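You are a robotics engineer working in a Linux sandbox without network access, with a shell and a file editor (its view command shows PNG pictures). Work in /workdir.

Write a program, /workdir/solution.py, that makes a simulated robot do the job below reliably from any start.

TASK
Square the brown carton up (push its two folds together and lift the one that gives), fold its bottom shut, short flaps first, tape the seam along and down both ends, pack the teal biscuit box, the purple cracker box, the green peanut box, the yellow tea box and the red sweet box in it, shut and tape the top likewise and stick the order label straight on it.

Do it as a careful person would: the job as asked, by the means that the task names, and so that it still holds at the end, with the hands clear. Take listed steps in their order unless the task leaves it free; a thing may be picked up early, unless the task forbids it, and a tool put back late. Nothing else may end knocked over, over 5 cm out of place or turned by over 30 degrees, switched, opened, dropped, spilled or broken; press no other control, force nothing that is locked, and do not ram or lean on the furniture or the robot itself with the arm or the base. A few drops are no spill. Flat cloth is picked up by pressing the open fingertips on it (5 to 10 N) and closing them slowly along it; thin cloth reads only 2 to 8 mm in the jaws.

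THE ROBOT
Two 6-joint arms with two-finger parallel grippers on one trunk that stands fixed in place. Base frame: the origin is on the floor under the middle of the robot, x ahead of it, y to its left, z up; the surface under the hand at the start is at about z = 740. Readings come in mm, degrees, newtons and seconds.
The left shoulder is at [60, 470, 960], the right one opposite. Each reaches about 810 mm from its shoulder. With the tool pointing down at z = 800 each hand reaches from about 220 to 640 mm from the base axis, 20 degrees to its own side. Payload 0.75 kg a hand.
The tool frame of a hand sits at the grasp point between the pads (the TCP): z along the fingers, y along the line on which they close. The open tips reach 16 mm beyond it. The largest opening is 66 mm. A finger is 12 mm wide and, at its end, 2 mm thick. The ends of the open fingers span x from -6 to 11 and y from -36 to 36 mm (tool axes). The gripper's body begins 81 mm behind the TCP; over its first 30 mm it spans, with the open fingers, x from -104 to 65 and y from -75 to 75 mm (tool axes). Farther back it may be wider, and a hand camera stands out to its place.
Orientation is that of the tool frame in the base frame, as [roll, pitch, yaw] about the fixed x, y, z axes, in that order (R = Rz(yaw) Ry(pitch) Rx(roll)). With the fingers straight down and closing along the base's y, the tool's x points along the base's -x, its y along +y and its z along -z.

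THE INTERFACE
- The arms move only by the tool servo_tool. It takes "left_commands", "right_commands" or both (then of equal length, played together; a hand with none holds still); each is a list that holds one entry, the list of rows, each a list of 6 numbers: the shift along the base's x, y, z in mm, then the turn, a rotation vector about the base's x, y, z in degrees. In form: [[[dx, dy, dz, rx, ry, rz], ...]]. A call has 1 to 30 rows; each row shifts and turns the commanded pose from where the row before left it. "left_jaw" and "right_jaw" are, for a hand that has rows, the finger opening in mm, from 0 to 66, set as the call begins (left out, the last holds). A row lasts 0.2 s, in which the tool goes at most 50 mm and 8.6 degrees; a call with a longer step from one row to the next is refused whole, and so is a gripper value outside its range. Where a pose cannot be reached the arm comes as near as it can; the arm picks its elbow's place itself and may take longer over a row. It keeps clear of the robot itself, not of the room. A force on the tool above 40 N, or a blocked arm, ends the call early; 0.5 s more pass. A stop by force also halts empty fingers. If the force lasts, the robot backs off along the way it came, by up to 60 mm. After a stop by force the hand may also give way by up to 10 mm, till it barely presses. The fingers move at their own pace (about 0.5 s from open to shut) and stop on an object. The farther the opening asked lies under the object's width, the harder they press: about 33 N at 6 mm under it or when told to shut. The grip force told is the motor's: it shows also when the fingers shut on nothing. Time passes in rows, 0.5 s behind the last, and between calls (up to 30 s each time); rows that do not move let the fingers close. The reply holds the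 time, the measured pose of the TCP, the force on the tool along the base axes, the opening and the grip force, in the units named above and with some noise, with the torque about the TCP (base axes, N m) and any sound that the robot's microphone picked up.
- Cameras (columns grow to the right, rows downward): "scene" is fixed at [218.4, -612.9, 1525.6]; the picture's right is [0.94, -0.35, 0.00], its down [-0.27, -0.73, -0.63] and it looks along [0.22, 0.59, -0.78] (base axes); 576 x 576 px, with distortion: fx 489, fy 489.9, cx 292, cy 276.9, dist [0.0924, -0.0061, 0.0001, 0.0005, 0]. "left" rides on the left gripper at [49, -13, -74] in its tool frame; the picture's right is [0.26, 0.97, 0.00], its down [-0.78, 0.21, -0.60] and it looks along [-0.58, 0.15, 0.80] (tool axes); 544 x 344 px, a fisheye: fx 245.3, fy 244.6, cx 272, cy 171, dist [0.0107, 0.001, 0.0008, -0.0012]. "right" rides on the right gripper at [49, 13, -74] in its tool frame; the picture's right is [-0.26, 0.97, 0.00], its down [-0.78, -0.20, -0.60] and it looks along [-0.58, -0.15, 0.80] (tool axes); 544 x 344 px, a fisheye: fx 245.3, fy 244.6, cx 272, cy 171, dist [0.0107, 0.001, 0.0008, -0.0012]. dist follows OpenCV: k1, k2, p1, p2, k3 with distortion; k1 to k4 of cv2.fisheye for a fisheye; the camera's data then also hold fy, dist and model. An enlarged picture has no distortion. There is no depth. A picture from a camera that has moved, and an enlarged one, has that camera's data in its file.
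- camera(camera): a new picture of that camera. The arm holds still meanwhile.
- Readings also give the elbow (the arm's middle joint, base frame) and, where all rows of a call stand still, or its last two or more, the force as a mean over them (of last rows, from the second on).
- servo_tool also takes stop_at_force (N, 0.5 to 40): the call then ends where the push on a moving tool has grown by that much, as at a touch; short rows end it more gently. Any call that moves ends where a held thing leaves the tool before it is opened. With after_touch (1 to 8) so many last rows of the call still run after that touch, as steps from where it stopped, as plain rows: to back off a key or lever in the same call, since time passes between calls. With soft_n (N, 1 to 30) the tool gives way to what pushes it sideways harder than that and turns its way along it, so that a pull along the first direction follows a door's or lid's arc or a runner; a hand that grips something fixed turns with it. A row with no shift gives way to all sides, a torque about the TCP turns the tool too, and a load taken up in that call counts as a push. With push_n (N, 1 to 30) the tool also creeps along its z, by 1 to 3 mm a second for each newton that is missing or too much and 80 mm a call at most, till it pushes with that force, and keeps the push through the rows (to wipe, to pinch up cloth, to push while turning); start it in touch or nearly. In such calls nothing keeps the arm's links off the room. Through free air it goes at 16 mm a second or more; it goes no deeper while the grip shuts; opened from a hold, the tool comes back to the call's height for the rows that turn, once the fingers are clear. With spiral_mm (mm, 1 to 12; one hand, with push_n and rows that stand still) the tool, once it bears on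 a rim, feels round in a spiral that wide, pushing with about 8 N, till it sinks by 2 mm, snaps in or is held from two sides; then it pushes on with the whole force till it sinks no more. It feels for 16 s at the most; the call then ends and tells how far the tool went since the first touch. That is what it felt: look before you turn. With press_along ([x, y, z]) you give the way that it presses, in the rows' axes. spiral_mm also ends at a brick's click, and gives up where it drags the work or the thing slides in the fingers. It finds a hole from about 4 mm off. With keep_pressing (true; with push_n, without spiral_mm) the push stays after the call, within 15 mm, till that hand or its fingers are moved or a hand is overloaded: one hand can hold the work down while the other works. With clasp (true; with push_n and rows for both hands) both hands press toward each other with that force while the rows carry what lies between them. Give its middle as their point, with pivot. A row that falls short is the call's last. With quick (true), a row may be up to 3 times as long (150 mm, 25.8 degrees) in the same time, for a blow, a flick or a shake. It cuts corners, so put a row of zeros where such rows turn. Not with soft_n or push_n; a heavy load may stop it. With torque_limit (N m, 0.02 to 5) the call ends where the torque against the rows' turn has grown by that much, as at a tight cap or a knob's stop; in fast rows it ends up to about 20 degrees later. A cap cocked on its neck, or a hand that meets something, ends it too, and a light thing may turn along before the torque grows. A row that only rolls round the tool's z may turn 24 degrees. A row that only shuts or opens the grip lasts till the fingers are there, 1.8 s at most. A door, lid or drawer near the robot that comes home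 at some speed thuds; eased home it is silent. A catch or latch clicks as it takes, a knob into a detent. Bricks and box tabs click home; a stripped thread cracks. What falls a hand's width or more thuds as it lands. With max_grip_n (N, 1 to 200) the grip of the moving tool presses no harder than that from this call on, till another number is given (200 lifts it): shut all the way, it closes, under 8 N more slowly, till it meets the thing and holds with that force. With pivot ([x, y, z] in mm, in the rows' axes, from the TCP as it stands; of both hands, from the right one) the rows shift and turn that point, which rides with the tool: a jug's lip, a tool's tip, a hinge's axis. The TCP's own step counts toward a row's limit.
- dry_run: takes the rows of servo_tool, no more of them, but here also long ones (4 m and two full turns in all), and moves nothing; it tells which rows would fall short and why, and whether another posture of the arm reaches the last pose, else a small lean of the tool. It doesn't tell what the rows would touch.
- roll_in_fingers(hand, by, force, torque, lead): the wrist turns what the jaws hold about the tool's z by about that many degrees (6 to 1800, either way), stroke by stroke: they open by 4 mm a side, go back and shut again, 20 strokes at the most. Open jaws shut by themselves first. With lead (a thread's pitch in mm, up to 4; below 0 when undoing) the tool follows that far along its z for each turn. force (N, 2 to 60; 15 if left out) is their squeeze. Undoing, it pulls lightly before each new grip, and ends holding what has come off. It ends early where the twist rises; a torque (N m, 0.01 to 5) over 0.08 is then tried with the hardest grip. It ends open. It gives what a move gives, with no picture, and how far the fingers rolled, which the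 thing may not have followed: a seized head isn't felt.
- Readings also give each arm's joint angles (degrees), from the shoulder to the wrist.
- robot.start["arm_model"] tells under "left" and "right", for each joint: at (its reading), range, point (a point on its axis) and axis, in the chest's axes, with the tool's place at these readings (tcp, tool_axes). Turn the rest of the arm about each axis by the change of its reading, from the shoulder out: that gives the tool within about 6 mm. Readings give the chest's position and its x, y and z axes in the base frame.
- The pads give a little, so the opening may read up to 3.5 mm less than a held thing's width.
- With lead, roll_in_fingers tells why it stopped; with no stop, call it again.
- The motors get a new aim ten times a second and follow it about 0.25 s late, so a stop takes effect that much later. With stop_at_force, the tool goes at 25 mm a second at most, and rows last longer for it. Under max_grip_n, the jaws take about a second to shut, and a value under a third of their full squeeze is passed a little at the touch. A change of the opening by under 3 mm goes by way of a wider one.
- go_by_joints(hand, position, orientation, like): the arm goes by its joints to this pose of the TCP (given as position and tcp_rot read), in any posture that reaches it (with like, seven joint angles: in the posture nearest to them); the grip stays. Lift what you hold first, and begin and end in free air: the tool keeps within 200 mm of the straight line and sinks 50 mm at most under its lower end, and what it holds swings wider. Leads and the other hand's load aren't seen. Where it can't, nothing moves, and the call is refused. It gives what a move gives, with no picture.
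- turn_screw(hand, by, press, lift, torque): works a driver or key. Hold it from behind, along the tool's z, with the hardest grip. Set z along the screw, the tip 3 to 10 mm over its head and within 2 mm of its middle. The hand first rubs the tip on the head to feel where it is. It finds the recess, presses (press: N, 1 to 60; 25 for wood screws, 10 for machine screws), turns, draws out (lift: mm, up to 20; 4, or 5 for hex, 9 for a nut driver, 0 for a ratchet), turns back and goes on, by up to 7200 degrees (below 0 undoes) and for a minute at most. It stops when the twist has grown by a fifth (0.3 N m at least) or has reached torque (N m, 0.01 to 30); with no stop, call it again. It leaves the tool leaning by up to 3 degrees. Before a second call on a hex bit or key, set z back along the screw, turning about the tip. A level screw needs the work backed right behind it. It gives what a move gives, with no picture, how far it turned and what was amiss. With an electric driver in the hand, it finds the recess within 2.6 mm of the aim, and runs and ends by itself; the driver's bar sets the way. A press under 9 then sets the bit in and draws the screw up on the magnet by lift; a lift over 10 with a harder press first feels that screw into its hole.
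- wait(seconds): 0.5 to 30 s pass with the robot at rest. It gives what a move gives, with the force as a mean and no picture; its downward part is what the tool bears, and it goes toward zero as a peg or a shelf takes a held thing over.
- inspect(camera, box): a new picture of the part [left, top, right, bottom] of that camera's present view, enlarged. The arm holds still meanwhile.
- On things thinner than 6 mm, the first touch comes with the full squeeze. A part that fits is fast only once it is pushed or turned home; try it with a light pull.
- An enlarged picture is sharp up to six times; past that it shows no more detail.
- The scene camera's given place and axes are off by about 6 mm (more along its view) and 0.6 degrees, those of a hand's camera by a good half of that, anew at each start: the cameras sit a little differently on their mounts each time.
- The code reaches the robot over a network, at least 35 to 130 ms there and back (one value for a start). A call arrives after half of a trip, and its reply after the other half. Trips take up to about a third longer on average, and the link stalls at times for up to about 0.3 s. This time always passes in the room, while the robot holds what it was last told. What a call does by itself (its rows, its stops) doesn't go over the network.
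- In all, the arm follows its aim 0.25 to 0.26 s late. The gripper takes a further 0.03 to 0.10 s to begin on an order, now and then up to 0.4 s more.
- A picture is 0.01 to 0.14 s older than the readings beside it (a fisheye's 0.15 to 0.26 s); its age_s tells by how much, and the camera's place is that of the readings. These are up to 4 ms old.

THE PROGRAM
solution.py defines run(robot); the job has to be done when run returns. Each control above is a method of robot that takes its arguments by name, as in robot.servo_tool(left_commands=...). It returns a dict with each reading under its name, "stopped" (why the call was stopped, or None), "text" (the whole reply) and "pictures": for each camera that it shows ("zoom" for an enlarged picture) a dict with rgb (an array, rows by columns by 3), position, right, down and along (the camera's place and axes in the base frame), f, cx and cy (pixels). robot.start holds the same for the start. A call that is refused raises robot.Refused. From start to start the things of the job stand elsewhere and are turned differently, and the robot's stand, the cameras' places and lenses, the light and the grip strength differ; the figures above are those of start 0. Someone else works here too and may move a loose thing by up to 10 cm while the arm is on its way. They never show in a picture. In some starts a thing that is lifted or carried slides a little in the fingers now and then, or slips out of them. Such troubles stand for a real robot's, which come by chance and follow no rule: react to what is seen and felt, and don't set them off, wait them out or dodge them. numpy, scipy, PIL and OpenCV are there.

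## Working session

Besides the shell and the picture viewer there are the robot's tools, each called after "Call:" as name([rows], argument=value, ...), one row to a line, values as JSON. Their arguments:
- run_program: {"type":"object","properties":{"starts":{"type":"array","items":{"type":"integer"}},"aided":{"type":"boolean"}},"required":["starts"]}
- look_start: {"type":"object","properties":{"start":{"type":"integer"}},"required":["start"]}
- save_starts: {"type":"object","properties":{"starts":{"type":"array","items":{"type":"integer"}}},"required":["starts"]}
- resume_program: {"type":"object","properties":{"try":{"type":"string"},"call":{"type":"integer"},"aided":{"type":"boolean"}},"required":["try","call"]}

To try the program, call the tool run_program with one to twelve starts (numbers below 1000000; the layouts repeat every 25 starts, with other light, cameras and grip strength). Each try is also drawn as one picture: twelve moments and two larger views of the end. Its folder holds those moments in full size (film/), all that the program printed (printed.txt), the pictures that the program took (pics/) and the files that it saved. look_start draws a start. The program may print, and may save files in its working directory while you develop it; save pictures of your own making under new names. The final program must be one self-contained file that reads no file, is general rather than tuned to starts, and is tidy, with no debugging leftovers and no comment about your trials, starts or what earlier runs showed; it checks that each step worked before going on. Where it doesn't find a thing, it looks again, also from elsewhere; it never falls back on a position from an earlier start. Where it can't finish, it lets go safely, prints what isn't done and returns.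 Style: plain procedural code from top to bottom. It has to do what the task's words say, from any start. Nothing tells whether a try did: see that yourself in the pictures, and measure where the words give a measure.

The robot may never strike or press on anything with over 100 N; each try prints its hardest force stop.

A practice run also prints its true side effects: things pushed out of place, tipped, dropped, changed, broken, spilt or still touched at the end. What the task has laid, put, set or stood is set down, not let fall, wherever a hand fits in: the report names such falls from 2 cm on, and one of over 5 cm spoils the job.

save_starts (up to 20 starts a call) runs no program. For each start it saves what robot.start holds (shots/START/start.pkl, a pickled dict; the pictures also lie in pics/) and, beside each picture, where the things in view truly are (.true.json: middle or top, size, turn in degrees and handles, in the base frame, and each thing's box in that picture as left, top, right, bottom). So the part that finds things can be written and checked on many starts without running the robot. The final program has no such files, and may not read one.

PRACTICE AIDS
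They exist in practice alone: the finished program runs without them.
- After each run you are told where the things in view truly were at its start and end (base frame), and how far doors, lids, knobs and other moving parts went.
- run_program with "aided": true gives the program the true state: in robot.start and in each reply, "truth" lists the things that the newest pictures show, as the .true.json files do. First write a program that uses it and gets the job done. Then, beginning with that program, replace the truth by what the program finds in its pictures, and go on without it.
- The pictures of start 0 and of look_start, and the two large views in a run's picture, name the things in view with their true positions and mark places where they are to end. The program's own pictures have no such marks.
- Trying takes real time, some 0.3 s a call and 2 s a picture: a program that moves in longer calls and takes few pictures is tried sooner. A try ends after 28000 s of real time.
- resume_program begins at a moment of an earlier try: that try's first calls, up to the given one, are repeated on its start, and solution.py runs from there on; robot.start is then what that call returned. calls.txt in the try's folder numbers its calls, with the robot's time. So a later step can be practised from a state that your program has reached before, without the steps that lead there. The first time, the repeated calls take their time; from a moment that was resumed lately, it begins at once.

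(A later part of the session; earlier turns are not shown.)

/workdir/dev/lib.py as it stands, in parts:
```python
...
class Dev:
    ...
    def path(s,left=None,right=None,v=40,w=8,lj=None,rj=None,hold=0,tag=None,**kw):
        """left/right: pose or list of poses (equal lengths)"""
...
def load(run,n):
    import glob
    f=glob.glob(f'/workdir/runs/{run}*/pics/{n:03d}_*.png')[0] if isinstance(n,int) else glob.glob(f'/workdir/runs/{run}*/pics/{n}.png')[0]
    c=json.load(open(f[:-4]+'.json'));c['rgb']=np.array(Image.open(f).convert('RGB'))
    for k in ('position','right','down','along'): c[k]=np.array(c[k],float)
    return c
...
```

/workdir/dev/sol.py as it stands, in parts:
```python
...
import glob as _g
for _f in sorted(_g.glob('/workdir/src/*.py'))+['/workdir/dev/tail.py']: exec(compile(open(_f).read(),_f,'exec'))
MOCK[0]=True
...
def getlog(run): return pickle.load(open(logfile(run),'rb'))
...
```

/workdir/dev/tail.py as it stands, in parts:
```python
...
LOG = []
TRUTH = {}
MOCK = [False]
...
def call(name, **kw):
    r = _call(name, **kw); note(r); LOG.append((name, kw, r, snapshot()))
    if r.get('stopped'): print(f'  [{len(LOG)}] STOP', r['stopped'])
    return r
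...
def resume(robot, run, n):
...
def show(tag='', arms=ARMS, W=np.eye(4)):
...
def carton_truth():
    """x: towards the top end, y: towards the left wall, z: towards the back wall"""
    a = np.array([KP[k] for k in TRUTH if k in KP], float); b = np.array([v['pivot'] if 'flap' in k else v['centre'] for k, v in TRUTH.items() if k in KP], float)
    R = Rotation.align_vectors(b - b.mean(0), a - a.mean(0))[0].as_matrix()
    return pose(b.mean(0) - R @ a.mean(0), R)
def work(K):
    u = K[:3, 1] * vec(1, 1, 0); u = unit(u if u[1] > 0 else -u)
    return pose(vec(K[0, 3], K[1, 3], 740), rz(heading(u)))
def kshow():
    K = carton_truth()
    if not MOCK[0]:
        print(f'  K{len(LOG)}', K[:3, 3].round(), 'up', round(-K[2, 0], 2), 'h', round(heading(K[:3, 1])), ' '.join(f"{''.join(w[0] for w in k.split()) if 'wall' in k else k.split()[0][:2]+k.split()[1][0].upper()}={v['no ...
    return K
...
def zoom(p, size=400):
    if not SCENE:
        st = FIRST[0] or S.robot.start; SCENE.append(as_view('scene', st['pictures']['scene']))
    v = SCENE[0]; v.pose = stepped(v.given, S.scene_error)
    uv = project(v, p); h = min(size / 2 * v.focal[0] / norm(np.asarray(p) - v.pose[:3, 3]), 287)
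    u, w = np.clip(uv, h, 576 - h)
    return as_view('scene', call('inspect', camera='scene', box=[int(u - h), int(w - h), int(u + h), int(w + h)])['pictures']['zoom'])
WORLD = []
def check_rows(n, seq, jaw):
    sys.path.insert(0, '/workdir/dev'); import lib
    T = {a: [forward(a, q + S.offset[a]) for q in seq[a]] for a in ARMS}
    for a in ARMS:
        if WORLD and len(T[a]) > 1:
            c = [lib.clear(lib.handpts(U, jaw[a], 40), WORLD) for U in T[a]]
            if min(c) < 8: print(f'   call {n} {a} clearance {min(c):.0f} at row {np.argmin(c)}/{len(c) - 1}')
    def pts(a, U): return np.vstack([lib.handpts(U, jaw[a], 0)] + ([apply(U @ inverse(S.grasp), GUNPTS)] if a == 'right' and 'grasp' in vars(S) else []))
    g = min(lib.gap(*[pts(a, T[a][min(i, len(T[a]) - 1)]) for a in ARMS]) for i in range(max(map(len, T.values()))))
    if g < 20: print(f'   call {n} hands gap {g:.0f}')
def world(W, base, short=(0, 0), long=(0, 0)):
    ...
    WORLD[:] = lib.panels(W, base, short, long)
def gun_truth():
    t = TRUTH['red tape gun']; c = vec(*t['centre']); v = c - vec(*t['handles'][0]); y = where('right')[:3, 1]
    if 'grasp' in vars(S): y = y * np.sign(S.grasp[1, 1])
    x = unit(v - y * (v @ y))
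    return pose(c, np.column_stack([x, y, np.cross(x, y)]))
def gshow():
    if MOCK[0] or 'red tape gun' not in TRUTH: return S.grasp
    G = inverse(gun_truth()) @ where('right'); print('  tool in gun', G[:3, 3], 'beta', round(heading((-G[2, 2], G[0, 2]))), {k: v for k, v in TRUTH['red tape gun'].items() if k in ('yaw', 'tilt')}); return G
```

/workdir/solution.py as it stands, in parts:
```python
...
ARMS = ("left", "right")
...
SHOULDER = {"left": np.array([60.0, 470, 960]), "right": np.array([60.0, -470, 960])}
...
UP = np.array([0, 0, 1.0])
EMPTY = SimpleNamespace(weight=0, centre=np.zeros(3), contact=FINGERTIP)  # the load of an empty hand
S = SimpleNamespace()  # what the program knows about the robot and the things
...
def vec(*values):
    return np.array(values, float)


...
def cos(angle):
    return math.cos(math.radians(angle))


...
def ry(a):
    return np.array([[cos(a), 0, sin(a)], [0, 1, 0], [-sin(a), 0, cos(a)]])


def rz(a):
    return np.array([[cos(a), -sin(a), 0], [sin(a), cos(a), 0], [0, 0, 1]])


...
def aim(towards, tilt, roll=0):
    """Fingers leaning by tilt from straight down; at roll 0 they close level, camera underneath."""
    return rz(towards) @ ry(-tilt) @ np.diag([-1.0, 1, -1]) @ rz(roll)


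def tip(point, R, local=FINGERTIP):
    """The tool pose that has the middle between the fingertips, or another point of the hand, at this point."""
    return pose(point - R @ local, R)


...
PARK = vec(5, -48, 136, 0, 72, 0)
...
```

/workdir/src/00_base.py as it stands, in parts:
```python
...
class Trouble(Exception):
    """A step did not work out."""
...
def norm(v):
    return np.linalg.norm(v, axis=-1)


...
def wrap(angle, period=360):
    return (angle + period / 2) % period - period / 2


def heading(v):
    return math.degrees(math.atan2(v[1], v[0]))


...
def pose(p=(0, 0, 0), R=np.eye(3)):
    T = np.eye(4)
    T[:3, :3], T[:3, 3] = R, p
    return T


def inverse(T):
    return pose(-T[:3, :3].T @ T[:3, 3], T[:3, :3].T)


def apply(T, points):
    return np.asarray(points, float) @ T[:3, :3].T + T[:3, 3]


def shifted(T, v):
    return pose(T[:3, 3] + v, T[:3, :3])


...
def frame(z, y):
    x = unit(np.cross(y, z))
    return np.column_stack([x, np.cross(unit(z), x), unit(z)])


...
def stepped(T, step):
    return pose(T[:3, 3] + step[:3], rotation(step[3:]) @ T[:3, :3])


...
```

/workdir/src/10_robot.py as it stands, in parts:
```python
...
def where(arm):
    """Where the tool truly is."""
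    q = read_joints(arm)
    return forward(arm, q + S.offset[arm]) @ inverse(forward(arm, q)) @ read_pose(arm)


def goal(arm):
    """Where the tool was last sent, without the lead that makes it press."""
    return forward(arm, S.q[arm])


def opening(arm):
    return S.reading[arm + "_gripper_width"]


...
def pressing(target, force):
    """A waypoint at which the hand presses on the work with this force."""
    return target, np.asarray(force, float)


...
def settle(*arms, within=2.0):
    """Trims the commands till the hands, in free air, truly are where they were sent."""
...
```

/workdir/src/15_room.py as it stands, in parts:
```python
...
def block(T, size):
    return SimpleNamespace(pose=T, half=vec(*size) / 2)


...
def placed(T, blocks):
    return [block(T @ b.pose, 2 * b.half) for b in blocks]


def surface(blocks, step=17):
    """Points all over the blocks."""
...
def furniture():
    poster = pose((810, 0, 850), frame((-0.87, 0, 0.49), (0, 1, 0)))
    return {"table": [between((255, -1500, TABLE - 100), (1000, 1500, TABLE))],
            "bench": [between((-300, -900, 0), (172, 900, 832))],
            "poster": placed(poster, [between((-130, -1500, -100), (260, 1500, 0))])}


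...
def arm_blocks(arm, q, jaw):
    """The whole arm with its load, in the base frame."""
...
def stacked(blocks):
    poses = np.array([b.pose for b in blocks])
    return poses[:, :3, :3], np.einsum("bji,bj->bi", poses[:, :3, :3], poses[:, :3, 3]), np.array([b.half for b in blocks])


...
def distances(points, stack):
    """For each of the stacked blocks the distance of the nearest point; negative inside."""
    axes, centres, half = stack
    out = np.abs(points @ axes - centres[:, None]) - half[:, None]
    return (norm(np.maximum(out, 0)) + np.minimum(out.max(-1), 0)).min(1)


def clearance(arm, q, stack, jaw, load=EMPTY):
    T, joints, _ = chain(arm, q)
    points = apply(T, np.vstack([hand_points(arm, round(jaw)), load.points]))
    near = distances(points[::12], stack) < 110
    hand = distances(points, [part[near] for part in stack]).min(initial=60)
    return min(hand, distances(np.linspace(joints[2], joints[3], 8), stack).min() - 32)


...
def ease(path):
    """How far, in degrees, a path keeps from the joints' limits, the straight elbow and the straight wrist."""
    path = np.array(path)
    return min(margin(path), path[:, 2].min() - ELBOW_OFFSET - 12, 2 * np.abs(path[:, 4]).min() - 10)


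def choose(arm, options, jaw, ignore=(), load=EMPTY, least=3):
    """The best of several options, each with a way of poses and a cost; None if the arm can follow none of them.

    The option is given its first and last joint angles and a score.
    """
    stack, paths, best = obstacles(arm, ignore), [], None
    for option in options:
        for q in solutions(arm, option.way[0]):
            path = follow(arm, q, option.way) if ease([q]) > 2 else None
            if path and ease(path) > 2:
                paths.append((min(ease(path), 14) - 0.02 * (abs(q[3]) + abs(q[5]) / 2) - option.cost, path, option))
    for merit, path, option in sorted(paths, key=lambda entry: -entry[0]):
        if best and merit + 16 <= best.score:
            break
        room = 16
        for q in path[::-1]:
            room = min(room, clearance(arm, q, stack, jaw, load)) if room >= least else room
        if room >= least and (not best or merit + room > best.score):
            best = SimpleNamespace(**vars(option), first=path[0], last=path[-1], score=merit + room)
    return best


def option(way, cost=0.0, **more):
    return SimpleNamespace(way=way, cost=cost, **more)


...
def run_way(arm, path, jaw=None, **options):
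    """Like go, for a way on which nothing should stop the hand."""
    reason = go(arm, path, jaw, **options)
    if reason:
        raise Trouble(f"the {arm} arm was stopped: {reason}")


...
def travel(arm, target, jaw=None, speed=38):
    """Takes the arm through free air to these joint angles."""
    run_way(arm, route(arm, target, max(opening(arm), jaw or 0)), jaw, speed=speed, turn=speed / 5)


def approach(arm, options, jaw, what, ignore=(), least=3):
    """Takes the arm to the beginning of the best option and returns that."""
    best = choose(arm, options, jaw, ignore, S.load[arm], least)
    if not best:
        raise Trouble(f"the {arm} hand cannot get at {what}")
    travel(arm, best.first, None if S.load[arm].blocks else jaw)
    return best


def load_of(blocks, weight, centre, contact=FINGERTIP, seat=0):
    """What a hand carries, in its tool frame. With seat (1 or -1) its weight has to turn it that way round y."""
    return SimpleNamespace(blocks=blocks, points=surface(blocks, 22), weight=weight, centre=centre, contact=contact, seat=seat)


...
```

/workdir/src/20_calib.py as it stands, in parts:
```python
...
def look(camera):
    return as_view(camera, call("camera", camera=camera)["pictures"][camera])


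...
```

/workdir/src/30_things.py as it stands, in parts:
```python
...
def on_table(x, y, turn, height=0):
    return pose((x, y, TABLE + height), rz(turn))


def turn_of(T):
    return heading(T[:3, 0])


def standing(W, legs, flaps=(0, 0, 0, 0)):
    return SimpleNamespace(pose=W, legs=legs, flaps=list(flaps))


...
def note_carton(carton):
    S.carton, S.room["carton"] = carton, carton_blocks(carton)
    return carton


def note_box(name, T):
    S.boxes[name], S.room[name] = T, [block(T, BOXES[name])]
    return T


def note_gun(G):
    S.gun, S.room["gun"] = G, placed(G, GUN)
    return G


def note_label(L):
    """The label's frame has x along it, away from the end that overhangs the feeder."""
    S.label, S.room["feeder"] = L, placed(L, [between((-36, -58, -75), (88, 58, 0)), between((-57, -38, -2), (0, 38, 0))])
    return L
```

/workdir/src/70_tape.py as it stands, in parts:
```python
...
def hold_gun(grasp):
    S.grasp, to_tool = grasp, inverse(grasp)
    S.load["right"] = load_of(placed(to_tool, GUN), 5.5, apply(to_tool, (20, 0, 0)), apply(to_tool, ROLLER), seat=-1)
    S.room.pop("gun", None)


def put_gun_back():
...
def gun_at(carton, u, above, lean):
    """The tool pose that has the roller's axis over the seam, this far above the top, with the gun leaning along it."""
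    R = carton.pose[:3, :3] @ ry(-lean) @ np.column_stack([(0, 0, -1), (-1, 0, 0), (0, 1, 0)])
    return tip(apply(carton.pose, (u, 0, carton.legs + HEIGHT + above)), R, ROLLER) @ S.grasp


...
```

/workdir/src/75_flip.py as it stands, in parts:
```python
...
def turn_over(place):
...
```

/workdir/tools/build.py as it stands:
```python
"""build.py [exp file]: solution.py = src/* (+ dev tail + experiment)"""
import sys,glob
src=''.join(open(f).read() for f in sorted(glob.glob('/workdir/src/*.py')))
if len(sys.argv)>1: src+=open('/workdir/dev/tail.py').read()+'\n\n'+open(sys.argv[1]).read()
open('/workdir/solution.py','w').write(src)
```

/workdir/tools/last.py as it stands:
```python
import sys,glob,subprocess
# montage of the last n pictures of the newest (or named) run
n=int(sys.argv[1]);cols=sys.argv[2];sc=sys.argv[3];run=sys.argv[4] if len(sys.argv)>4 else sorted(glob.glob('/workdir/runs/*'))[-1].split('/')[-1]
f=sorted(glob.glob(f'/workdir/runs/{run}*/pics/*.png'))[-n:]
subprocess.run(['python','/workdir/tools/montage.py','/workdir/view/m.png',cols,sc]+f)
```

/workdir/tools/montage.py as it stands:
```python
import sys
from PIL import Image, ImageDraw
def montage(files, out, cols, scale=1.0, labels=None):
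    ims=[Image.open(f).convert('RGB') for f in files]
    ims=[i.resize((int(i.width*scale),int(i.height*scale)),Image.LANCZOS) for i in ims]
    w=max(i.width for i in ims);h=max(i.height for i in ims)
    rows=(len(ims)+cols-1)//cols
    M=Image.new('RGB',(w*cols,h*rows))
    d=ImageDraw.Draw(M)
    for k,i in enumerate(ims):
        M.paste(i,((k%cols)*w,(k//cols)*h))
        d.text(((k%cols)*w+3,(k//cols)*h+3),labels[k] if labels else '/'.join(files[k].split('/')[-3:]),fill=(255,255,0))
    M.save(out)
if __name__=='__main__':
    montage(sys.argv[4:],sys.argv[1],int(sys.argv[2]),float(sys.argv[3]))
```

```bash
cd /workdir
cat > src/80_pack.py <<'E'


# ---------------------------------------------------------------- packing

GRIP_DEPTH, GRIP_INSET, PACK_TILT = 10, 15, 30
# The hand fits only into the middle of the carton, so each box is lowered there and pushes the one before it aside.
# Along the carton: where it is lowered, how far it pushes and where it stays.
PACKING = (("teal", -30, -30, -30), ("green", 29, -36, 34), ("yellow", -22, 37, 36), ("purple", -24, -24, -24), ("red", 0, 0, 0))


def box_grasp(name, turn, along, tilt, roll=0, depth=GRIP_DEPTH):
    """The tool pose in a box's frame."""
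    return pose(R=rz(turn)) @ tip(vec(along, 0, BOXES[name][2] / 2 - depth), aim(0, tilt, roll))


def from_above(T, cost=0.0, **more):
    return option([shifted(T, UP * 55 - T[:3, 2] * 15), T], cost, **more)


def packing_grasps(name, T):
    grasps = [(box_grasp(name, turn, BOXES[name][0] / 2 - GRIP_INSET, tilt), tilt) for turn in (0, 180) for tilt in (18, 24, 30)]
    return [from_above(T @ grasp, abs(tilt - 18) / 3, grasp=grasp) for grasp, tilt in grasps]


def jaw_for(name):
    return min(66, BOXES[name][1] + 20)


def pick_box(arm, name, options):
    """Grips the box in the best of these ways and lifts it."""
    best = approach(arm, options, jaw_for(name), f"the {name} box", [name])
    T = find_box(name) @ best.grasp
    above = shifted(T, best.way[0][:3, 3] - best.way[1][:3, 3])
    run_way(arm, [above, shifted(T, UP * 20)])
    settle(arm)
    run_way(arm, T, speed=10)
    settle(arm)
    run_way(arm, goal(arm), 0, hold=3)
    mark("gripped")
    S.grasp, to_tool = best.grasp, inverse(best.grasp)
    S.load[arm] = load_of([block(to_tool, BOXES[name])], 1, to_tool[:3, 3])
    del S.room[name]
    run_way(arm, above, speed=18)
    mark("lifted")


def in_carton(carton, u, v, z):
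    """The hand leans across the carton, so that its two cameras pass the long flaps."""
    return carton.pose @ tip(vec(u, v, z), ry(-u / 7) @ aim(-90, PACK_TILT))


def pack_box(name, lowered, pushed, stays):
    pick_box("right", name, packing_grasps(name, S.boxes[name]))
    carton = find_carton()
    floor = 49 if name == "red" else 8
    height = max(57, floor + 2 - apply(in_carton(standing(np.eye(4), 0), 0, 0, 0), S.load["right"].points)[:, 2].min())
    way = [in_carton(carton, lowered, v, z) for v, z in ((-42, 265), (-42, 235), (-49, 170), (-52, 100), (-52, height))]
    approach("right", [option(way)], opening("right"), "the carton", ["carton"])
    run_way("right", way[1:4], speed=20)
    settle("right")
    mark("in")
    run_way("right", way[4], speed=8)
    mark("down")
    if pushed != lowered:
        run_way("right", in_carton(carton, pushed, -52, height), speed=8, hold=1)
        mark("pushed")
        run_way("right", in_carton(carton, stays, -52, height), speed=12)
    run_way("right", goal("right"), opening("right") + 12, hold=2)
    S.load["right"] = EMPTY
    mark("released")
    run_way("right", [in_carton(carton, stays, v, z) for v, z in ((-52, 100), (-49, 170), (-42, 235))], speed=25)
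E
cat > dev/stubs.py <<'E'


# ======== truth stubs
def mark(tag):
    if MOCK[0]: return
    W = S.carton.pose if 'carton' in vars(S) else np.eye(4)
    show(tag, [a for a in ARMS if norm(S.q[a] - PARK) > 1], W)
    if MARK: MARK[0](tag)
MARK = []
def refresh():
    if not MOCK[0]: call('inspect', camera='scene', box=[0, 0, 576, 576]) if False else None
def true_carton():
    K = carton_truth(); W = work(K); legs = LEGS if K[2, 0] < 0 else 0; end = 'bottom' if legs else 'top'; c = standing(W, legs)
    for k, v in TRUTH.items():
        if end + ' flap' in k:
            p = apply(inverse(W), v['pivot']); c.flaps[(LEFT_END if p[0] > 0 else RIGHT_END) if abs(p[0]) > abs(p[1]) else (NEAR if p[1] > 0 else FAR)] = v['now']
    return c
def find_carton():
    if MOCK[0]: return S.carton
    kshow(); return note_carton(true_carton())
def true_box(name):
    t = next((v for k, v in TRUTH.items() if k.startswith(name) and k.endswith('box')), None)
    return t and pose(t['centre'], rz(t['yaw']))
def find_box(name):
    T = None if MOCK[0] else true_box(name)
    return S.boxes[name] if T is None else note_box(name, T)
def bshow():
    if MOCK[0]: return
    W = true_carton().pose
    print('   boxes', ' '.join(f"{k.split()[0]} {apply(inverse(W), v['centre']).round().astype(int)} y{wrap(v['yaw'] - turn_of(W) - 90, 180):.0f} t{v['tilt']}" for k, v in TRUTH.items() if k.endswith('box') and norm(apply(inverse(W), v['centre'])[:2]) < 130))
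def stub_room(start):
    T = {}
    for f in glob.glob(f'/workdir/shots/{start % 25}/pics/*.true.json'):
        j = __import__('json').load(open(f)); T.update({t['name']: t for t in (j if isinstance(j, list) else j['things'])})
    S.room, S.boxes = furniture(), {}
    for k, t in T.items():
        if k.endswith('box'): note_box(k.split()[0], pose(t['centre'], rz(t['yaw'])))
    t = T['order label']; note_label(pose(t['centre'], rz(t['yaw'] + 90)))
    return T
E
python3 - <<'E'
p='/workdir/tools/build.py';s=open(p).read()
s=s.replace("open('/workdir/dev/tail.py').read()+","open('/workdir/dev/tail.py').read()+open('/workdir/dev/stubs.py').read()+");open(p,'w').write(s)
p='/workdir/dev/sol.py';s=open(p).read()
s=s.replace("['/workdir/dev/tail.py']","['/workdir/dev/tail.py','/workdir/dev/stubs.py']");open(p,'w').write(s)
p='/workdir/dev/tail.py';s=open(p).read()
a=s.index('WORLD = []');b=s.index('def gun_truth')
s=s[:a]+'''def check_rows(n, seq, jaw):
    for a in ARMS:
        if len(seq[a]) > 1:
            o = ''
            other = ARMS[a == 'left']
            for name, blocks in {**S.room, other: arm_blocks(other, S.q[other], jaw[other])}.items():
                st = stacked(blocks); c = min(clearance(a, q + S.offset[a], st, jaw[a], S.load[a]) for q in seq[a])
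                if c < 8: o += f' {name} {c:.0f}'
            if o: print(f'   call {n} {a}:{o}')
'''+s[b:]
open(p,'w').write(s)
E
cat > exp/flip1.py <<'E'
def run(robot):
    resume(robot, '053', 158); S.load = dict.fromkeys(ARMS, EMPTY); hold_gun(S.grasp); stub_room(2)
    note_carton(true_carton()); S.gun_home = pose((473, -312, 769), rz(2))
    travel('left', PARK)
    place = on_table(420, -50, 145)
    # the carton stands where the gun belongs: bring it to its place first
    G = S.gun_home; print(distances(surface(placed(G, GUN)), stacked(S.room['carton'])).min())
E
python3 tools/build.py exp/flip1.py; timeout 300 python3 tools/mock2.py
```

```text
Traceback (most recent call last):
  File "/workdir/tools/mock2.py", line 36, in <module>
    R=Robot();g['run'](R);print('mock ok, time',round(R.t),'calls',R.n)
              ~~~~~~~~^^^
  File "/workdir/solution.py", line 1131, in run
    resume(robot, '053', 158); S.load = dict.fromkeys(ARMS, EMPTY); hold_gun(S.grasp); stub_room(2)
                                                                    ~~~~~~~~^^^^^^^^^
  File "/workdir/solution.py", line 838, in hold_gun
    S.room.pop("gun", None)
    ^^^^^^
AttributeError: 'types.SimpleNamespace' object has no attribute 'room'. Did you mean: 'robot'?
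```

```bash
cd /workdir; cat > exp/flip1.py <<'E'
def run(robot):
    resume(robot, '053', 158); S.load = dict.fromkeys(ARMS, EMPTY); stub_room(2); hold_gun(S.grasp)
    c = note_carton(true_carton()); S.gun_home = pose((473, -312, 769), rz(2))
    travel('left', PARK)
    b = approach('right', [option([gun_at(c, -160, -110, 0)])], 22, 'x')
    run_way('right', gun_at(c, -55, -110, 0), speed=8); run_way('right', gun_at(c, -90, -100, 0))
    if MOCK[0]: c.pose = c.pose @ pose((70, 0, 0))
    note_carton(find_carton()); gshow()
    put_gun_back(); print(TRUTH['red tape gun'])
    travel('right', PARK); zoom(apply(S.carton.pose, (0, 0, 100)), 420)
    MARK.append(lambda tag: (kshow(), tag in ('half', 'down') and zoom(apply(S.carton.pose, (0, 0, 120)), 500)))
    turn_over(on_table(425, -50, 143))
    travel('left', PARK); travel('right', PARK); find_carton(); zoom(apply(S.carton.pose, (0, 0, 100)), 420)
E
python3 tools/build.py exp/flip1.py; time timeout 300 python3 tools/mock2.py
```

```text
   call 161 right: carton -2
   call 162 right: carton -2
!! call 164 right margin 45 q5 15 jump 20 [ 27.4   9.  132.6 -60.7  14.8 -94.9] [ 429.5 -328.7  845.1]
   call 164 right: carton 5
   call 165 right: table -1 carton 5
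   call 166 right: carton 5
   call 167 right: carton 6
   call 168 right: carton 4
{'name': 'red tape gun', 'centre': [521.0, -285.0, 1154.0], 'size': [307.0, 125.0, 58.0], 'yaw': 125.0, 'tilt': 90, 'foot_top_z': [988.0, 1320.0], 'handles': [[530.0, -299.0, 1248.0]]}
   call 169 right: carton 4
   call 174 left: carton -2
   call 174 right: carton -1
!! call 175 left margin 0 q5 54 jump 3 [  63.3   34.8  117.5 -174.7   65.5   -2.9] [326.3 -21.5 917.4]
   call 175 left: carton -2
   call 175 right: carton -2
!! call 176 left margin 1 q5 66 jump 4 [  67.1   32.1  120.6 -160.8   68.    81.7] [325.4  -1.5 930. ]
   call 176 left: carton -2
   call 176 right: carton -2
   call 177 left: carton -2
   call 177 right: carton -2
   call 178 left: carton 5
   call 178 right: feeder -1 carton -2
   call 179 left: carton 5
   call 179 right: feeder -1 carton -2
mock ok, time 69 calls 182
real	0m3.928s
user	0m4.075s
sys	0m0.048s
```

```bash
cd /workdir; python3 - <<'E'
p='/workdir/dev/tail.py';s=open(p).read()
a=s.index('def check_rows');b=s.index('def gun_truth')
s=s[:a]+'''_spell = spell_out
def spell_out(starts, paths, speed, turn):
    rows = _spell(starts, paths, speed, turn)
    for a in rows if MOCK[0] and 'room' in vars(S) and not QUIET[0] else ():
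        o = ''; other = ARMS[a == 'left']
        for name, blocks in {**S.room, **({} if other in rows else {other: arm_blocks(other, S.q[other], opening(other))})}.items():
            st = stacked(blocks); c = min(clearance(a, r[0], st, opening(a), S.load[a]) for r in rows[a])
            if c < 8 and not (name == 'carton' and c > -1.9 and c < 8 and any(norm(r[1]) for r in rows[a])): o += f' {name} {c:.0f}'
        if o: print(f'   call {len(LOG) + 1} {a}:{o}')
    return rows
QUIET = [False]
'''+s[b:]
open(p,'w').write(s)
p='/workdir/src/15_room.py';s=open(p).read()
s=s.replace("if ease([q]) > 2 else None\n            if path and ease(path) > 2:","if ease([q]) > 4 else None\n            if path and ease(path) > 4:");open(p,'w').write(s)
E
python3 tools/build.py exp/flip1.py; time timeout 300 python3 tools/mock2.py
```

```text
   call 161 right: carton -2
   call 162 right: carton -3
   call 164 right: carton 7
!! call 164 right margin 45 q5 15 jump 20 [ 27.4   9.  132.6 -60.7  14.8 -94.9] [ 429.5 -328.7  845.1]
   call 165 right: table -11 carton 7
   call 168 right: carton 7
{'name': 'red tape gun', 'centre': [521.0, -285.0, 1154.0], 'size': [307.0, 125.0, 58.0], 'yaw': 125.0, 'tilt': 90, 'foot_top_z': [988.0, 1320.0], 'handles': [[530.0, -299.0, 1248.0]]}
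   call 169 right: carton 7
!! call 175 left margin 0 q5 54 jump 3 [  63.3   34.8  117.5 -174.7   65.5   -2.9] [326.3 -21.5 917.4]
!! call 176 left margin 1 q5 66 jump 4 [  67.1   32.1  120.6 -160.8   68.    81.7] [325.4  -1.5 930. ]
mock ok, time 69 calls 182
real	0m3.523s
user	0m3.677s
sys	0m0.052s
```

```bash
cd /workdir; python3 -c "
import pickle;s=pickle.load(open('shots/2/start.pkl','rb'));print([j['range'] for j in s['arm_model']['left']['joints']] if 'joints' in s['arm_model']['left'] else s['arm_model']['left'])"; python3 tools/build.py exp/flip1.py
```

```text
{'at': [12.69, 6.25, 0.0, 83.73, 0.02, 90.76, 12.54], 'range': [[-175.0, 175.0], [-104.0, 70.0], [0.0, 0.0], [2.0, 178.0], [-175.0, 175.0], [-105.0, 126.0], [-175.0, 175.0]], 'point': [[60.0, 470.0, -48.1], [60.0, 470.0, 0.0], [60.0, 470.0, 0.0], [149.6, 449.8, 291.7], [344.7, 405.9, 291.8], [442.3, 383.9, 291.8], [440.9, 384.2, 187.1]], 'axis': [[0.0, 0.0, -1.0], [0.2197, 0.9756, 0.0], [0.0, 0.0, 0.0], [0.2197, 0.9756, 0.0], [-0.9756, 0.2197, -0.0003], [0.2197, 0.9756, -0.0003], [0.0128, -0.0025, 0.9999]], 'slides': [False, False, False, False, False, False, False], 'tcp': [439.8, 384.4, 92.1], 'tool_axes': [[-0.9999, 0.0018, 0.012], [0.0019, 1.0, 0.0025], [-0.012, 0.0025, -0.9999]]}
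```

Call:
resume_program(try="053_start2", call=214, aided=true)

```text
refused: call: 1 to 158 in that try
```

Call:
resume_program(try="053_start2", call=158, aided=true)

```text
start 2: the program ran to its end; ended at 350 s after 29 calls; force stops 0; side effects: none; picture: runs/055_start2/film.png
truly, at the start (base frame, mm): brown carton middle [434.0, 50.0, 742.0], turned -90.0 degrees; teal biscuit box middle [359.0, 225.0, 758.0], turned 2.0 degrees; brown carton inside top [384.0, 50.0, 818.0], turned -90.0 degrees; purple cracker box middle [319.0, 326.0, 760.0], turned 175.0 degrees; green peanut box middle [509.0, 253.0, 757.0], turned -135.0 degrees; yellow tea box middle [667.0, 123.0, 761.0], turned 96.0 degrees; red sweet box middle [606.0, 313.0, 753.0], turned -93.0 degrees; order label middle [649.0, -145.0, 815.0], turned -90.0 degrees; brown carton back bottom flap middle [340.0, -100.0, 751.0], turned to 0.0 degrees (shut 90.0, open 0.0); brown carton front bottom flap middle [340.0, 50.0, 742.0], turned to 0.0 degrees (shut 90.0, open 0.0); brown carton back wall middle [434.0, -100.0, 751.0], turned to 178.0 degrees (shut 90.0, open 0.0); brown carton left bottom flap middle [344.0, 85.0, 748.0], turned to 0.0 degrees (shut 90.0, open 0.0); brown carton left wall middle [434.0, 85.0, 748.0], turned to 2.0 degrees (shut 90.0, open 0.0); brown carton back top flap middle [528.0, -100.0, 751.0], turned to 0.0 degrees (shut 90.0, open 0.0); brown carton front top flap middle [528.0, 50.0, 742.0], turned to 0.0 degrees (shut 90.0, open 0.0); brown carton left top flap middle [524.0, 85.0, 748.0], turned to 0.0 degrees (shut 90.0, open 0.0)
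truly, at the end (base frame, mm): brown carton middle [461.0, 9.0, 797.0], turned -39.0 degrees; teal biscuit box middle [356.0, 227.0, 758.0], turned 3.0 degrees; purple cracker box middle [319.0, 326.0, 760.0], turned 175.0 degrees; green peanut box middle [509.0, 253.0, 757.0], turned -135.0 degrees; yellow tea box middle [667.0, 123.0, 761.0], turned 96.0 degrees; red sweet box middle [606.0, 313.0, 753.0], turned -93.0 degrees; order label middle [649.0, -145.0, 815.0], turned -90.0 degrees; blue towel middle [385.0, -545.0, 767.0], its own corners [[467.0, -512.0, 768.0], [392.0, -566.0, 752.0], [437.0, -632.0, 756.0], [357.0, -468.0, 748.0]], 21% lying open; white tray middle [389.0, -540.0, 754.0], turned -90.0 degrees; brown carton back top flap middle [368.0, -113.0, 891.0], turned to 0.7 degrees (shut 90.0, open 0.0); red tape gun middle [479.0, -311.0, 769.0], turned 2.0 degrees; yellow collar middle [556.0, -455.0, 762.0], turned 87.0 degrees; red ticket holder middle [578.0, -510.0, 766.0], turned 177.0 degrees; brown carton back wall middle [368.0, -114.0, 797.0], turned to 92.2 degrees (shut 90.0, open 0.0); silver stem middle [609.0, -456.0, 796.0], turned 80.0 degrees; brown carton right top flap middle [501.0, -123.0, 887.0], turned to -0.0 degrees (shut 90.0, open 0.0)
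truly, parts that move: brown carton back bottom flap turns from 90 (shut) to 0 (open) degrees: 0 at the start, 0 to 90.5 on the way, 90.2 at the end; brown carton front bottom flap turns from 90 (shut) to 0 (open) degrees: 0 at the start, 0 to 90.4 on the way, 90.2 at the end; brown carton back wall turns from 90 (shut) to 0 (open) degrees: 178 at the start, 92.2 to 178 on the way, 92.2 at the end; brown carton left bottom flap turns from 90 (shut) to 0 (open) degrees: 0 at the start, 0 to 91.7 on the way, 89.9 at the end; brown carton left wall turns from 90 (shut) to 0 (open) degrees: 2 at the start, 2 to 87.9 on the way, 87.8 at the end; brown carton back top flap turns from 90 (shut) to 0 (open) degrees: 0 at the start, 0 to 1.8 on the way, 0.7 at the end; brown carton front top flap turns from 90 (shut) to 0 (open) degrees: 0 at the start, 0 to 0 on the way, 0 at the end; brown carton left top flap turns from 90 (shut) to 0 (open) degrees: 0 at the start, 0 to 5.2 on the way, 1.2 at the end
  K162 [ 393. -112.  871.] up 1.0 h 128 baB=90 bw=92 frB=90 leB=90 riB=96
  tool in gun [-59.7 -12.1  -6.8] beta 49 {'yaw': 92.0, 'tilt': 90}
{'name': 'red tape gun', 'centre': [479.0, -311.0, 769.0], 'size': [307.0, 125.0, 58.0], 'yaw': 2.0, 'tilt': 0, 'foot_top_z': [740.0, 798.0], 'handles': [[386.0, -332.0, 769.0]]}
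  K171 [ 392. -111.  871.] up 1.0 h 128 frB=90 riB=96
[177] clasped |L [114   4 115] e[0 4 3] r1 F[13  1  4] w60 |R [-118    0  111] e[-4  0 -1] r1 F[-14  -4   2] w0
  K177 [ 388. -107.  872.] up 1.0 h 129 frB=90 leB=90 riB=96
[178] lifted |L [ 98 -16 169] e[2 6 4] r1 F[17  0  6] w60 |R [-132  -21  163] e[-1  2 -2] r1 F[-10  -2  -6] w0
  K178 [ 413. -106.  924.] up 1.0 h 129 baB=90 frB=90 leB=90 riB=96
[179] half |L [113 -36 169] e[ 1 -1  4] r0 F[ 2  2 -8] w60 |R [-116  -62  163] e[-3  2 -2] r1 F[-5  9  0] w0
  K179 [437. -64. 902.] up -0.01 h 135 bw=92 frB=90 leB=90 riB=95
[181] turned |L [128 -47 165] e[1 0 0] r0 F[ 1  4 -9] w60 |R [ -94 -105  165] e[-3  0  0] r1 F[-4 12  0] w0
  K181 [431. -50. 886.] up -1.0 h 142 baB=90 bw=92 frB=90 leB=90 riB=93
[182] down |L [138 -33  78] e[1 1 1] r1 F[17  0  4] w60 |R [-85 -94  79] e[-3 -1  2] r0 F[-7  8  5] w0
  K182 [414. -53. 799.] up -1.0 h 141 baB=90 bw=92 frB=90 leB=90 riB=93
  K186 [414. -53. 797.] up -1.0 h 142 bw=92
```

```bash
cd /workdir
python3 tools/last.py 4 4 0.8 055
```

```text
(no output)
```

View /workdir/view/m.png

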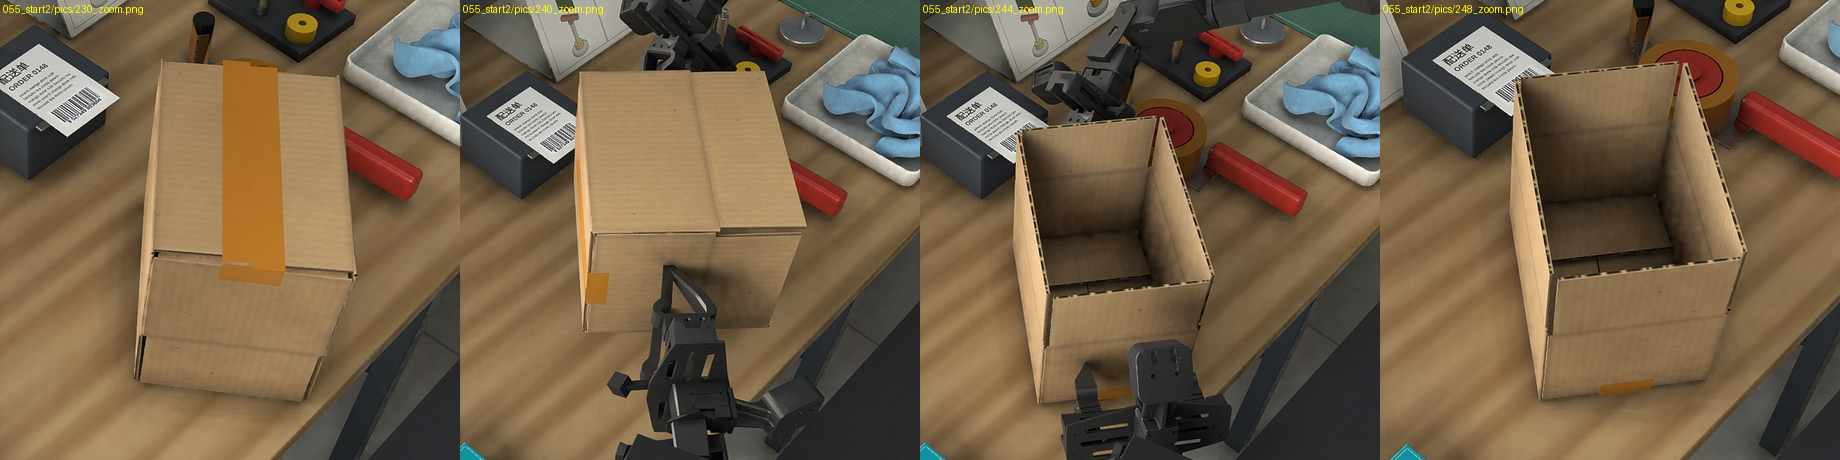

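```bash
cd /workdir; python3 - <<'E'
p='/workdir/src/80_pack.py';s=open(p).read()
s=s.replace('''def in_carton(''','''def put_box(arm, name, places):
    best = approach(arm, places, opening(arm), f"a place for the {name} box", least=-2)
    T = best.way[1]
    run_way(arm, shifted(T, UP * 12))
    settle(arm)
    run_way(arm, shifted(T, -UP), speed=8, hold=1)
    run_way(arm, goal(arm), jaw_for(name), hold=2)
    S.load[arm] = EMPTY
    run_way(arm, best.way[0], speed=20)
    note_box(name, T @ inverse(S.grasp))


def free_round(name, T):
    """How far the box would be from the other things on the table."""
    others = stacked([b for thing, blocks in S.room.items() if thing not in (name, "table") for b in blocks])
    return distances(surface([block(T, BOXES[name])], 25), others).min()


def handy_places(name):
    """Places on the table from which the right hand can pack the box, the likeliest first."""
    places = []
    for x, y, swing in itertools.product(range(345, 630, 35), range(-330, 260, 35), (0, -25, 25)):
        reach = [norm((x, y) - SHOULDER[arm][:2]) for arm in ARMS]
        T = on_table(x, y, heading((x, y) - SHOULDER["right"][:2]) + swing, BOXES[name][2] / 2)
        if reach[1] < 680 and (room := free_round(name, T)) > 22:
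            places.append((sum(max(0, r - 540) for r in reach) + abs(swing) - 2 * min(room, 60), T))
    for _, T in sorted(places, key=lambda place: place[0]):
        best = choose("right", packing_grasps(name, T), jaw_for(name), [name, "left"], least=8)
        if best and best.score > 14:
            yield T


def any_grasps(name, T):
    grasps = [(box_grasp(name, turn, along * BOXES[name][0], tilt, roll, 14), tilt / 15 + abs(along) * 4)
              for turn in (0, 180) for along in (0, -0.3) for tilt in (0, 18, 34, 48) for roll in (0, 180)]
    return [from_above(T @ grasp, cost, grasp=grasp) for grasp, cost in grasps]


def carry_nearer(name):
    """Carries the box to a handy place, if a hand can grip it where it lies."""
    ranked = [(best.score, arm, best) for arm in ARMS for grasp in any_grasps(name, S.boxes[name])
              if (best := choose(arm, [grasp], jaw_for(name), [name, ARMS[arm == "left"]], least=5))]
    places = list(itertools.islice(handy_places(name), 14)) if ranked else []
    for _, arm, grasp in sorted(ranked, key=lambda entry: -entry[0]):
        ends = [from_above(T @ pose(R=rz(turn)) @ grasp.grasp, k / 2) for k, T in enumerate(places) for turn in (0, 180)]
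        end = choose(arm, ends, jaw_for(name), [name, ARMS[arm == "left"]], least=8)
        if end:
            park(ARMS[arm == "left"])
            pick_box(arm, name, [option(grasp.way, grasp=grasp.grasp)])
            put_box(arm, name, [option(end.way)])
            return True
    return False


def drag_nearer(name):
    """Pulls a box that no hand can grip towards the nearer shoulder, with the spread fingertips on its top."""
    T, size = S.boxes[name], BOXES[name]
    arm = min(ARMS, key=lambda arm: norm(T[:3, 3] - SHOULDER[arm]))
    home, options = heading(SHOULDER[arm] - T[:3, 3]), []
    for way_off, distance, twist in itertools.product((0, -25, 25, -50, 50, -75, 75), (70, 110), (0, -25, 25, -50, 50)):
        step = np.r_[rz(home + way_off)[:, 0] * distance, 0, 0, twist]
        end = stepped(T, step)
        room = min(free_round(name, stepped(T, step * t)) for t in (0.25, 0.5, 0.75, 1))
        awkward = norm((end[:3, 3] - SHOULDER[arm])[:2]) - 90 * abs(cos(turn_of(end) - home))
        for side, tilt in itertools.product((90, -90), (35, 45, 55)) if room > 6 else ():
            press = tip(vec(0, 0, size[2] / 2), aim(side, tilt))
            way = [shifted(T @ press, UP * 35), T @ press, end @ press, shifted(end @ press, UP * 45)]
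            options.append(option(way, max(awkward - 560, 0) / 4 - min(room, 25) / 2 + abs(twist) / 12, press=press, step=step))
    park(ARMS[arm == "left"])
    best = approach(arm, options, min(size[0] - 30, 60), f"the {name} box", [name])
    T = find_box(name)
    run_way(arm, shifted(T @ best.press, UP * 12))
    settle(arm)
    end = stepped(T, best.step)
    run_way(arm, [T @ best.press, pressing(T @ best.press, -UP * 6)], speed=6, hold=1)
    mark("pressed")
    run_way(arm, pressing(end @ best.press, -UP * 6), speed=10, turn=4, hold=1)
    mark("dragged")
    run_way(arm, [end @ best.press, shifted(end @ best.press, UP * 45)], speed=15)
    note_box(name, end)


def make_handy(name):
    for _ in range(6):
        best = choose("right", packing_grasps(name, find_box(name)), jaw_for(name), [name, "left"], least=5)
        if best and best.score > 8:
            return
        if not carry_nearer(name):
            drag_nearer(name)
    raise Trouble(f"the {name} box cannot be brought within reach")


def in_carton(''')
s=s.replace('''def pack_box(name, lowered, pushed, stays):
''','''def pack_box(name, lowered, pushed, stays):
    make_handy(name)
    park("left")
''')
open(p,'w').write(s)
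p='/workdir/src/15_room.py';s=open(p).read()
s=s.replace('''def approach(''','''def park(*arms):
    for arm in arms:
        if np.abs(S.q[arm] - PARK).max() > 1:
            travel(arm, PARK)


def approach(''');open(p,'w').write(s)
E
cat > exp/pack1.py <<'E'
def run(robot):
    resume(robot, '055', 187); note_gun(pose((479, -311, 769), rz(2)))
    def cb(tag):
        if tag in ('lifted', 'gripped'): t = true_box(NAME[0]); print('    box in tool, error', (apply(inverse(where('left' if norm(S.q['left'] - PARK) > 1 else 'right')), t[:3, 3]) - inverse(S.grasp)[:3, 3]) if tag == 'lifted' else '', [v['tilt'] for k, v in TRUTH.items() if k.startswith(NAME[0]) and k.endswith('box')])
        if tag in ('down', 'pushed', 'released'): bshow()
    MARK.append(cb); NAME = ['']
    for plan in PACKING:
        NAME[0] = plan[0]; print(plan)
        pack_box(*plan); find_carton(); bshow()
        if not MOCK[0]: look('right')
    park(*ARMS); zoom(apply(S.carton.pose, (0, 0, 100)), 420)
E
python3 tools/build.py exp/pack1.py; time timeout 500 python3 tools/mock2.py
```

```text
('teal', -30, -30, -30)
   call 190 left: teal -3
   call 191 left: teal -3
   call 192 left: teal -1Traceback (most recent call last):
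  File "/workdir/tools/mock2.py", line 36, in <module>
    R=Robot();g['run'](R);print('mock ok, time',round(R.t),'calls',R.n)
              ~~~~~~~~^^^
  File "/workdir/solution.py", line 1240, in run
    pack_box(*plan); find_carton(); bshow()
    ~~~~~~~~^^^^^^^
  File "/workdir/solution.py", line 1076, in pack_box
    make_handy(name)
    ~~~~~~~~~~^^^^^^
  File "/workdir/solution.py", line 1066, in make_handy
    drag_nearer(name)
    ~~~~~~~~~~~^^^^^^
  File "/workdir/solution.py", line 1047, in drag_nearer
    best = approach(arm, options, min(size[0] - 30, 60), f"the {name} box", [name])
  File "/workdir/solution.py", line 565, in approach
    raise Trouble(f"the {arm} hand cannot get at {what}")
Trouble: the left hand cannot get at the teal box

real	0m1.567s
user	0m1.653s
sys	0m0.054s
```

```bash
cd /workdir; wc -l src/*.py solution.py; cat > /tmp/t.py <<'E'
import sys;sys.path.insert(0,'/workdir/dev')
from sol import *
st,log=getlog('055');vars(S).update(log[186][3]);note_gun(pose((479, -311, 769), rz(2)))
t=time.time();P=list(itertools.islice(handy_places('teal'),14));print(time.time()-t,[(p[:2,3].round().tolist(),round(turn_of(p))) for p in P])
b=choose("right", packing_grasps('teal', S.boxes['teal']), 66, ['teal', "left"], least=5);print(b)
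print(S.boxes)
E
timeout 300 python3 /tmp/t.py
```

```text
   197 src/00_base.py
   171 src/10_robot.py
   208 src/15_room.py
   193 src/20_calib.py
    63 src/30_things.py
    35 src/70_tape.py
    64 src/75_flip.py
   165 src/80_pack.py
  1242 solution.py
  2338 total
0.07156705856323242 [([345.0, -225.0], 16), ([345.0, -225.0], 66), ([345.0, -260.0], 11)]
None
{'teal': array([[  1.,  -0.,   0., 359.],
       [  0.,   1.,   0., 225.],
       [  0.,   0.,   1., 758.],
       [  0.,   0.,   0.,   1.]]), 'purple': array([[ -1. ,  -0.1,   0. , 319. ],
       [  0.1,  -1. ,   0. , 326. ],
       [  0. ,   0. ,   1. , 760. ],
       [  0. ,   0. ,   0. ,   1. ]]), 'green': array([[ -0.7,   0.7,   0. , 509. ],
       [ -0.7,  -0.7,   0. , 253. ],
       [  0. ,   0. ,   1. , 757. ],
       [  0. ,   0. ,   0. ,   1. ]]), 'yellow': array([[ -0.1,  -1. ,   0. , 667. ],
       [  1. ,  -0.1,   0. , 123. ],
       [  0. ,   0. ,   1. , 761. ],
       [  0. ,   0. ,   0. ,   1. ]]), 'red': array([[ -0.1,   1. ,   0. , 606. ],
       [ -1. ,  -0.1,   0. , 313. ],
       [  0. ,   0. ,   1. , 753. ],
       [  0. ,   0. ,   0. ,   1. ]])}
```

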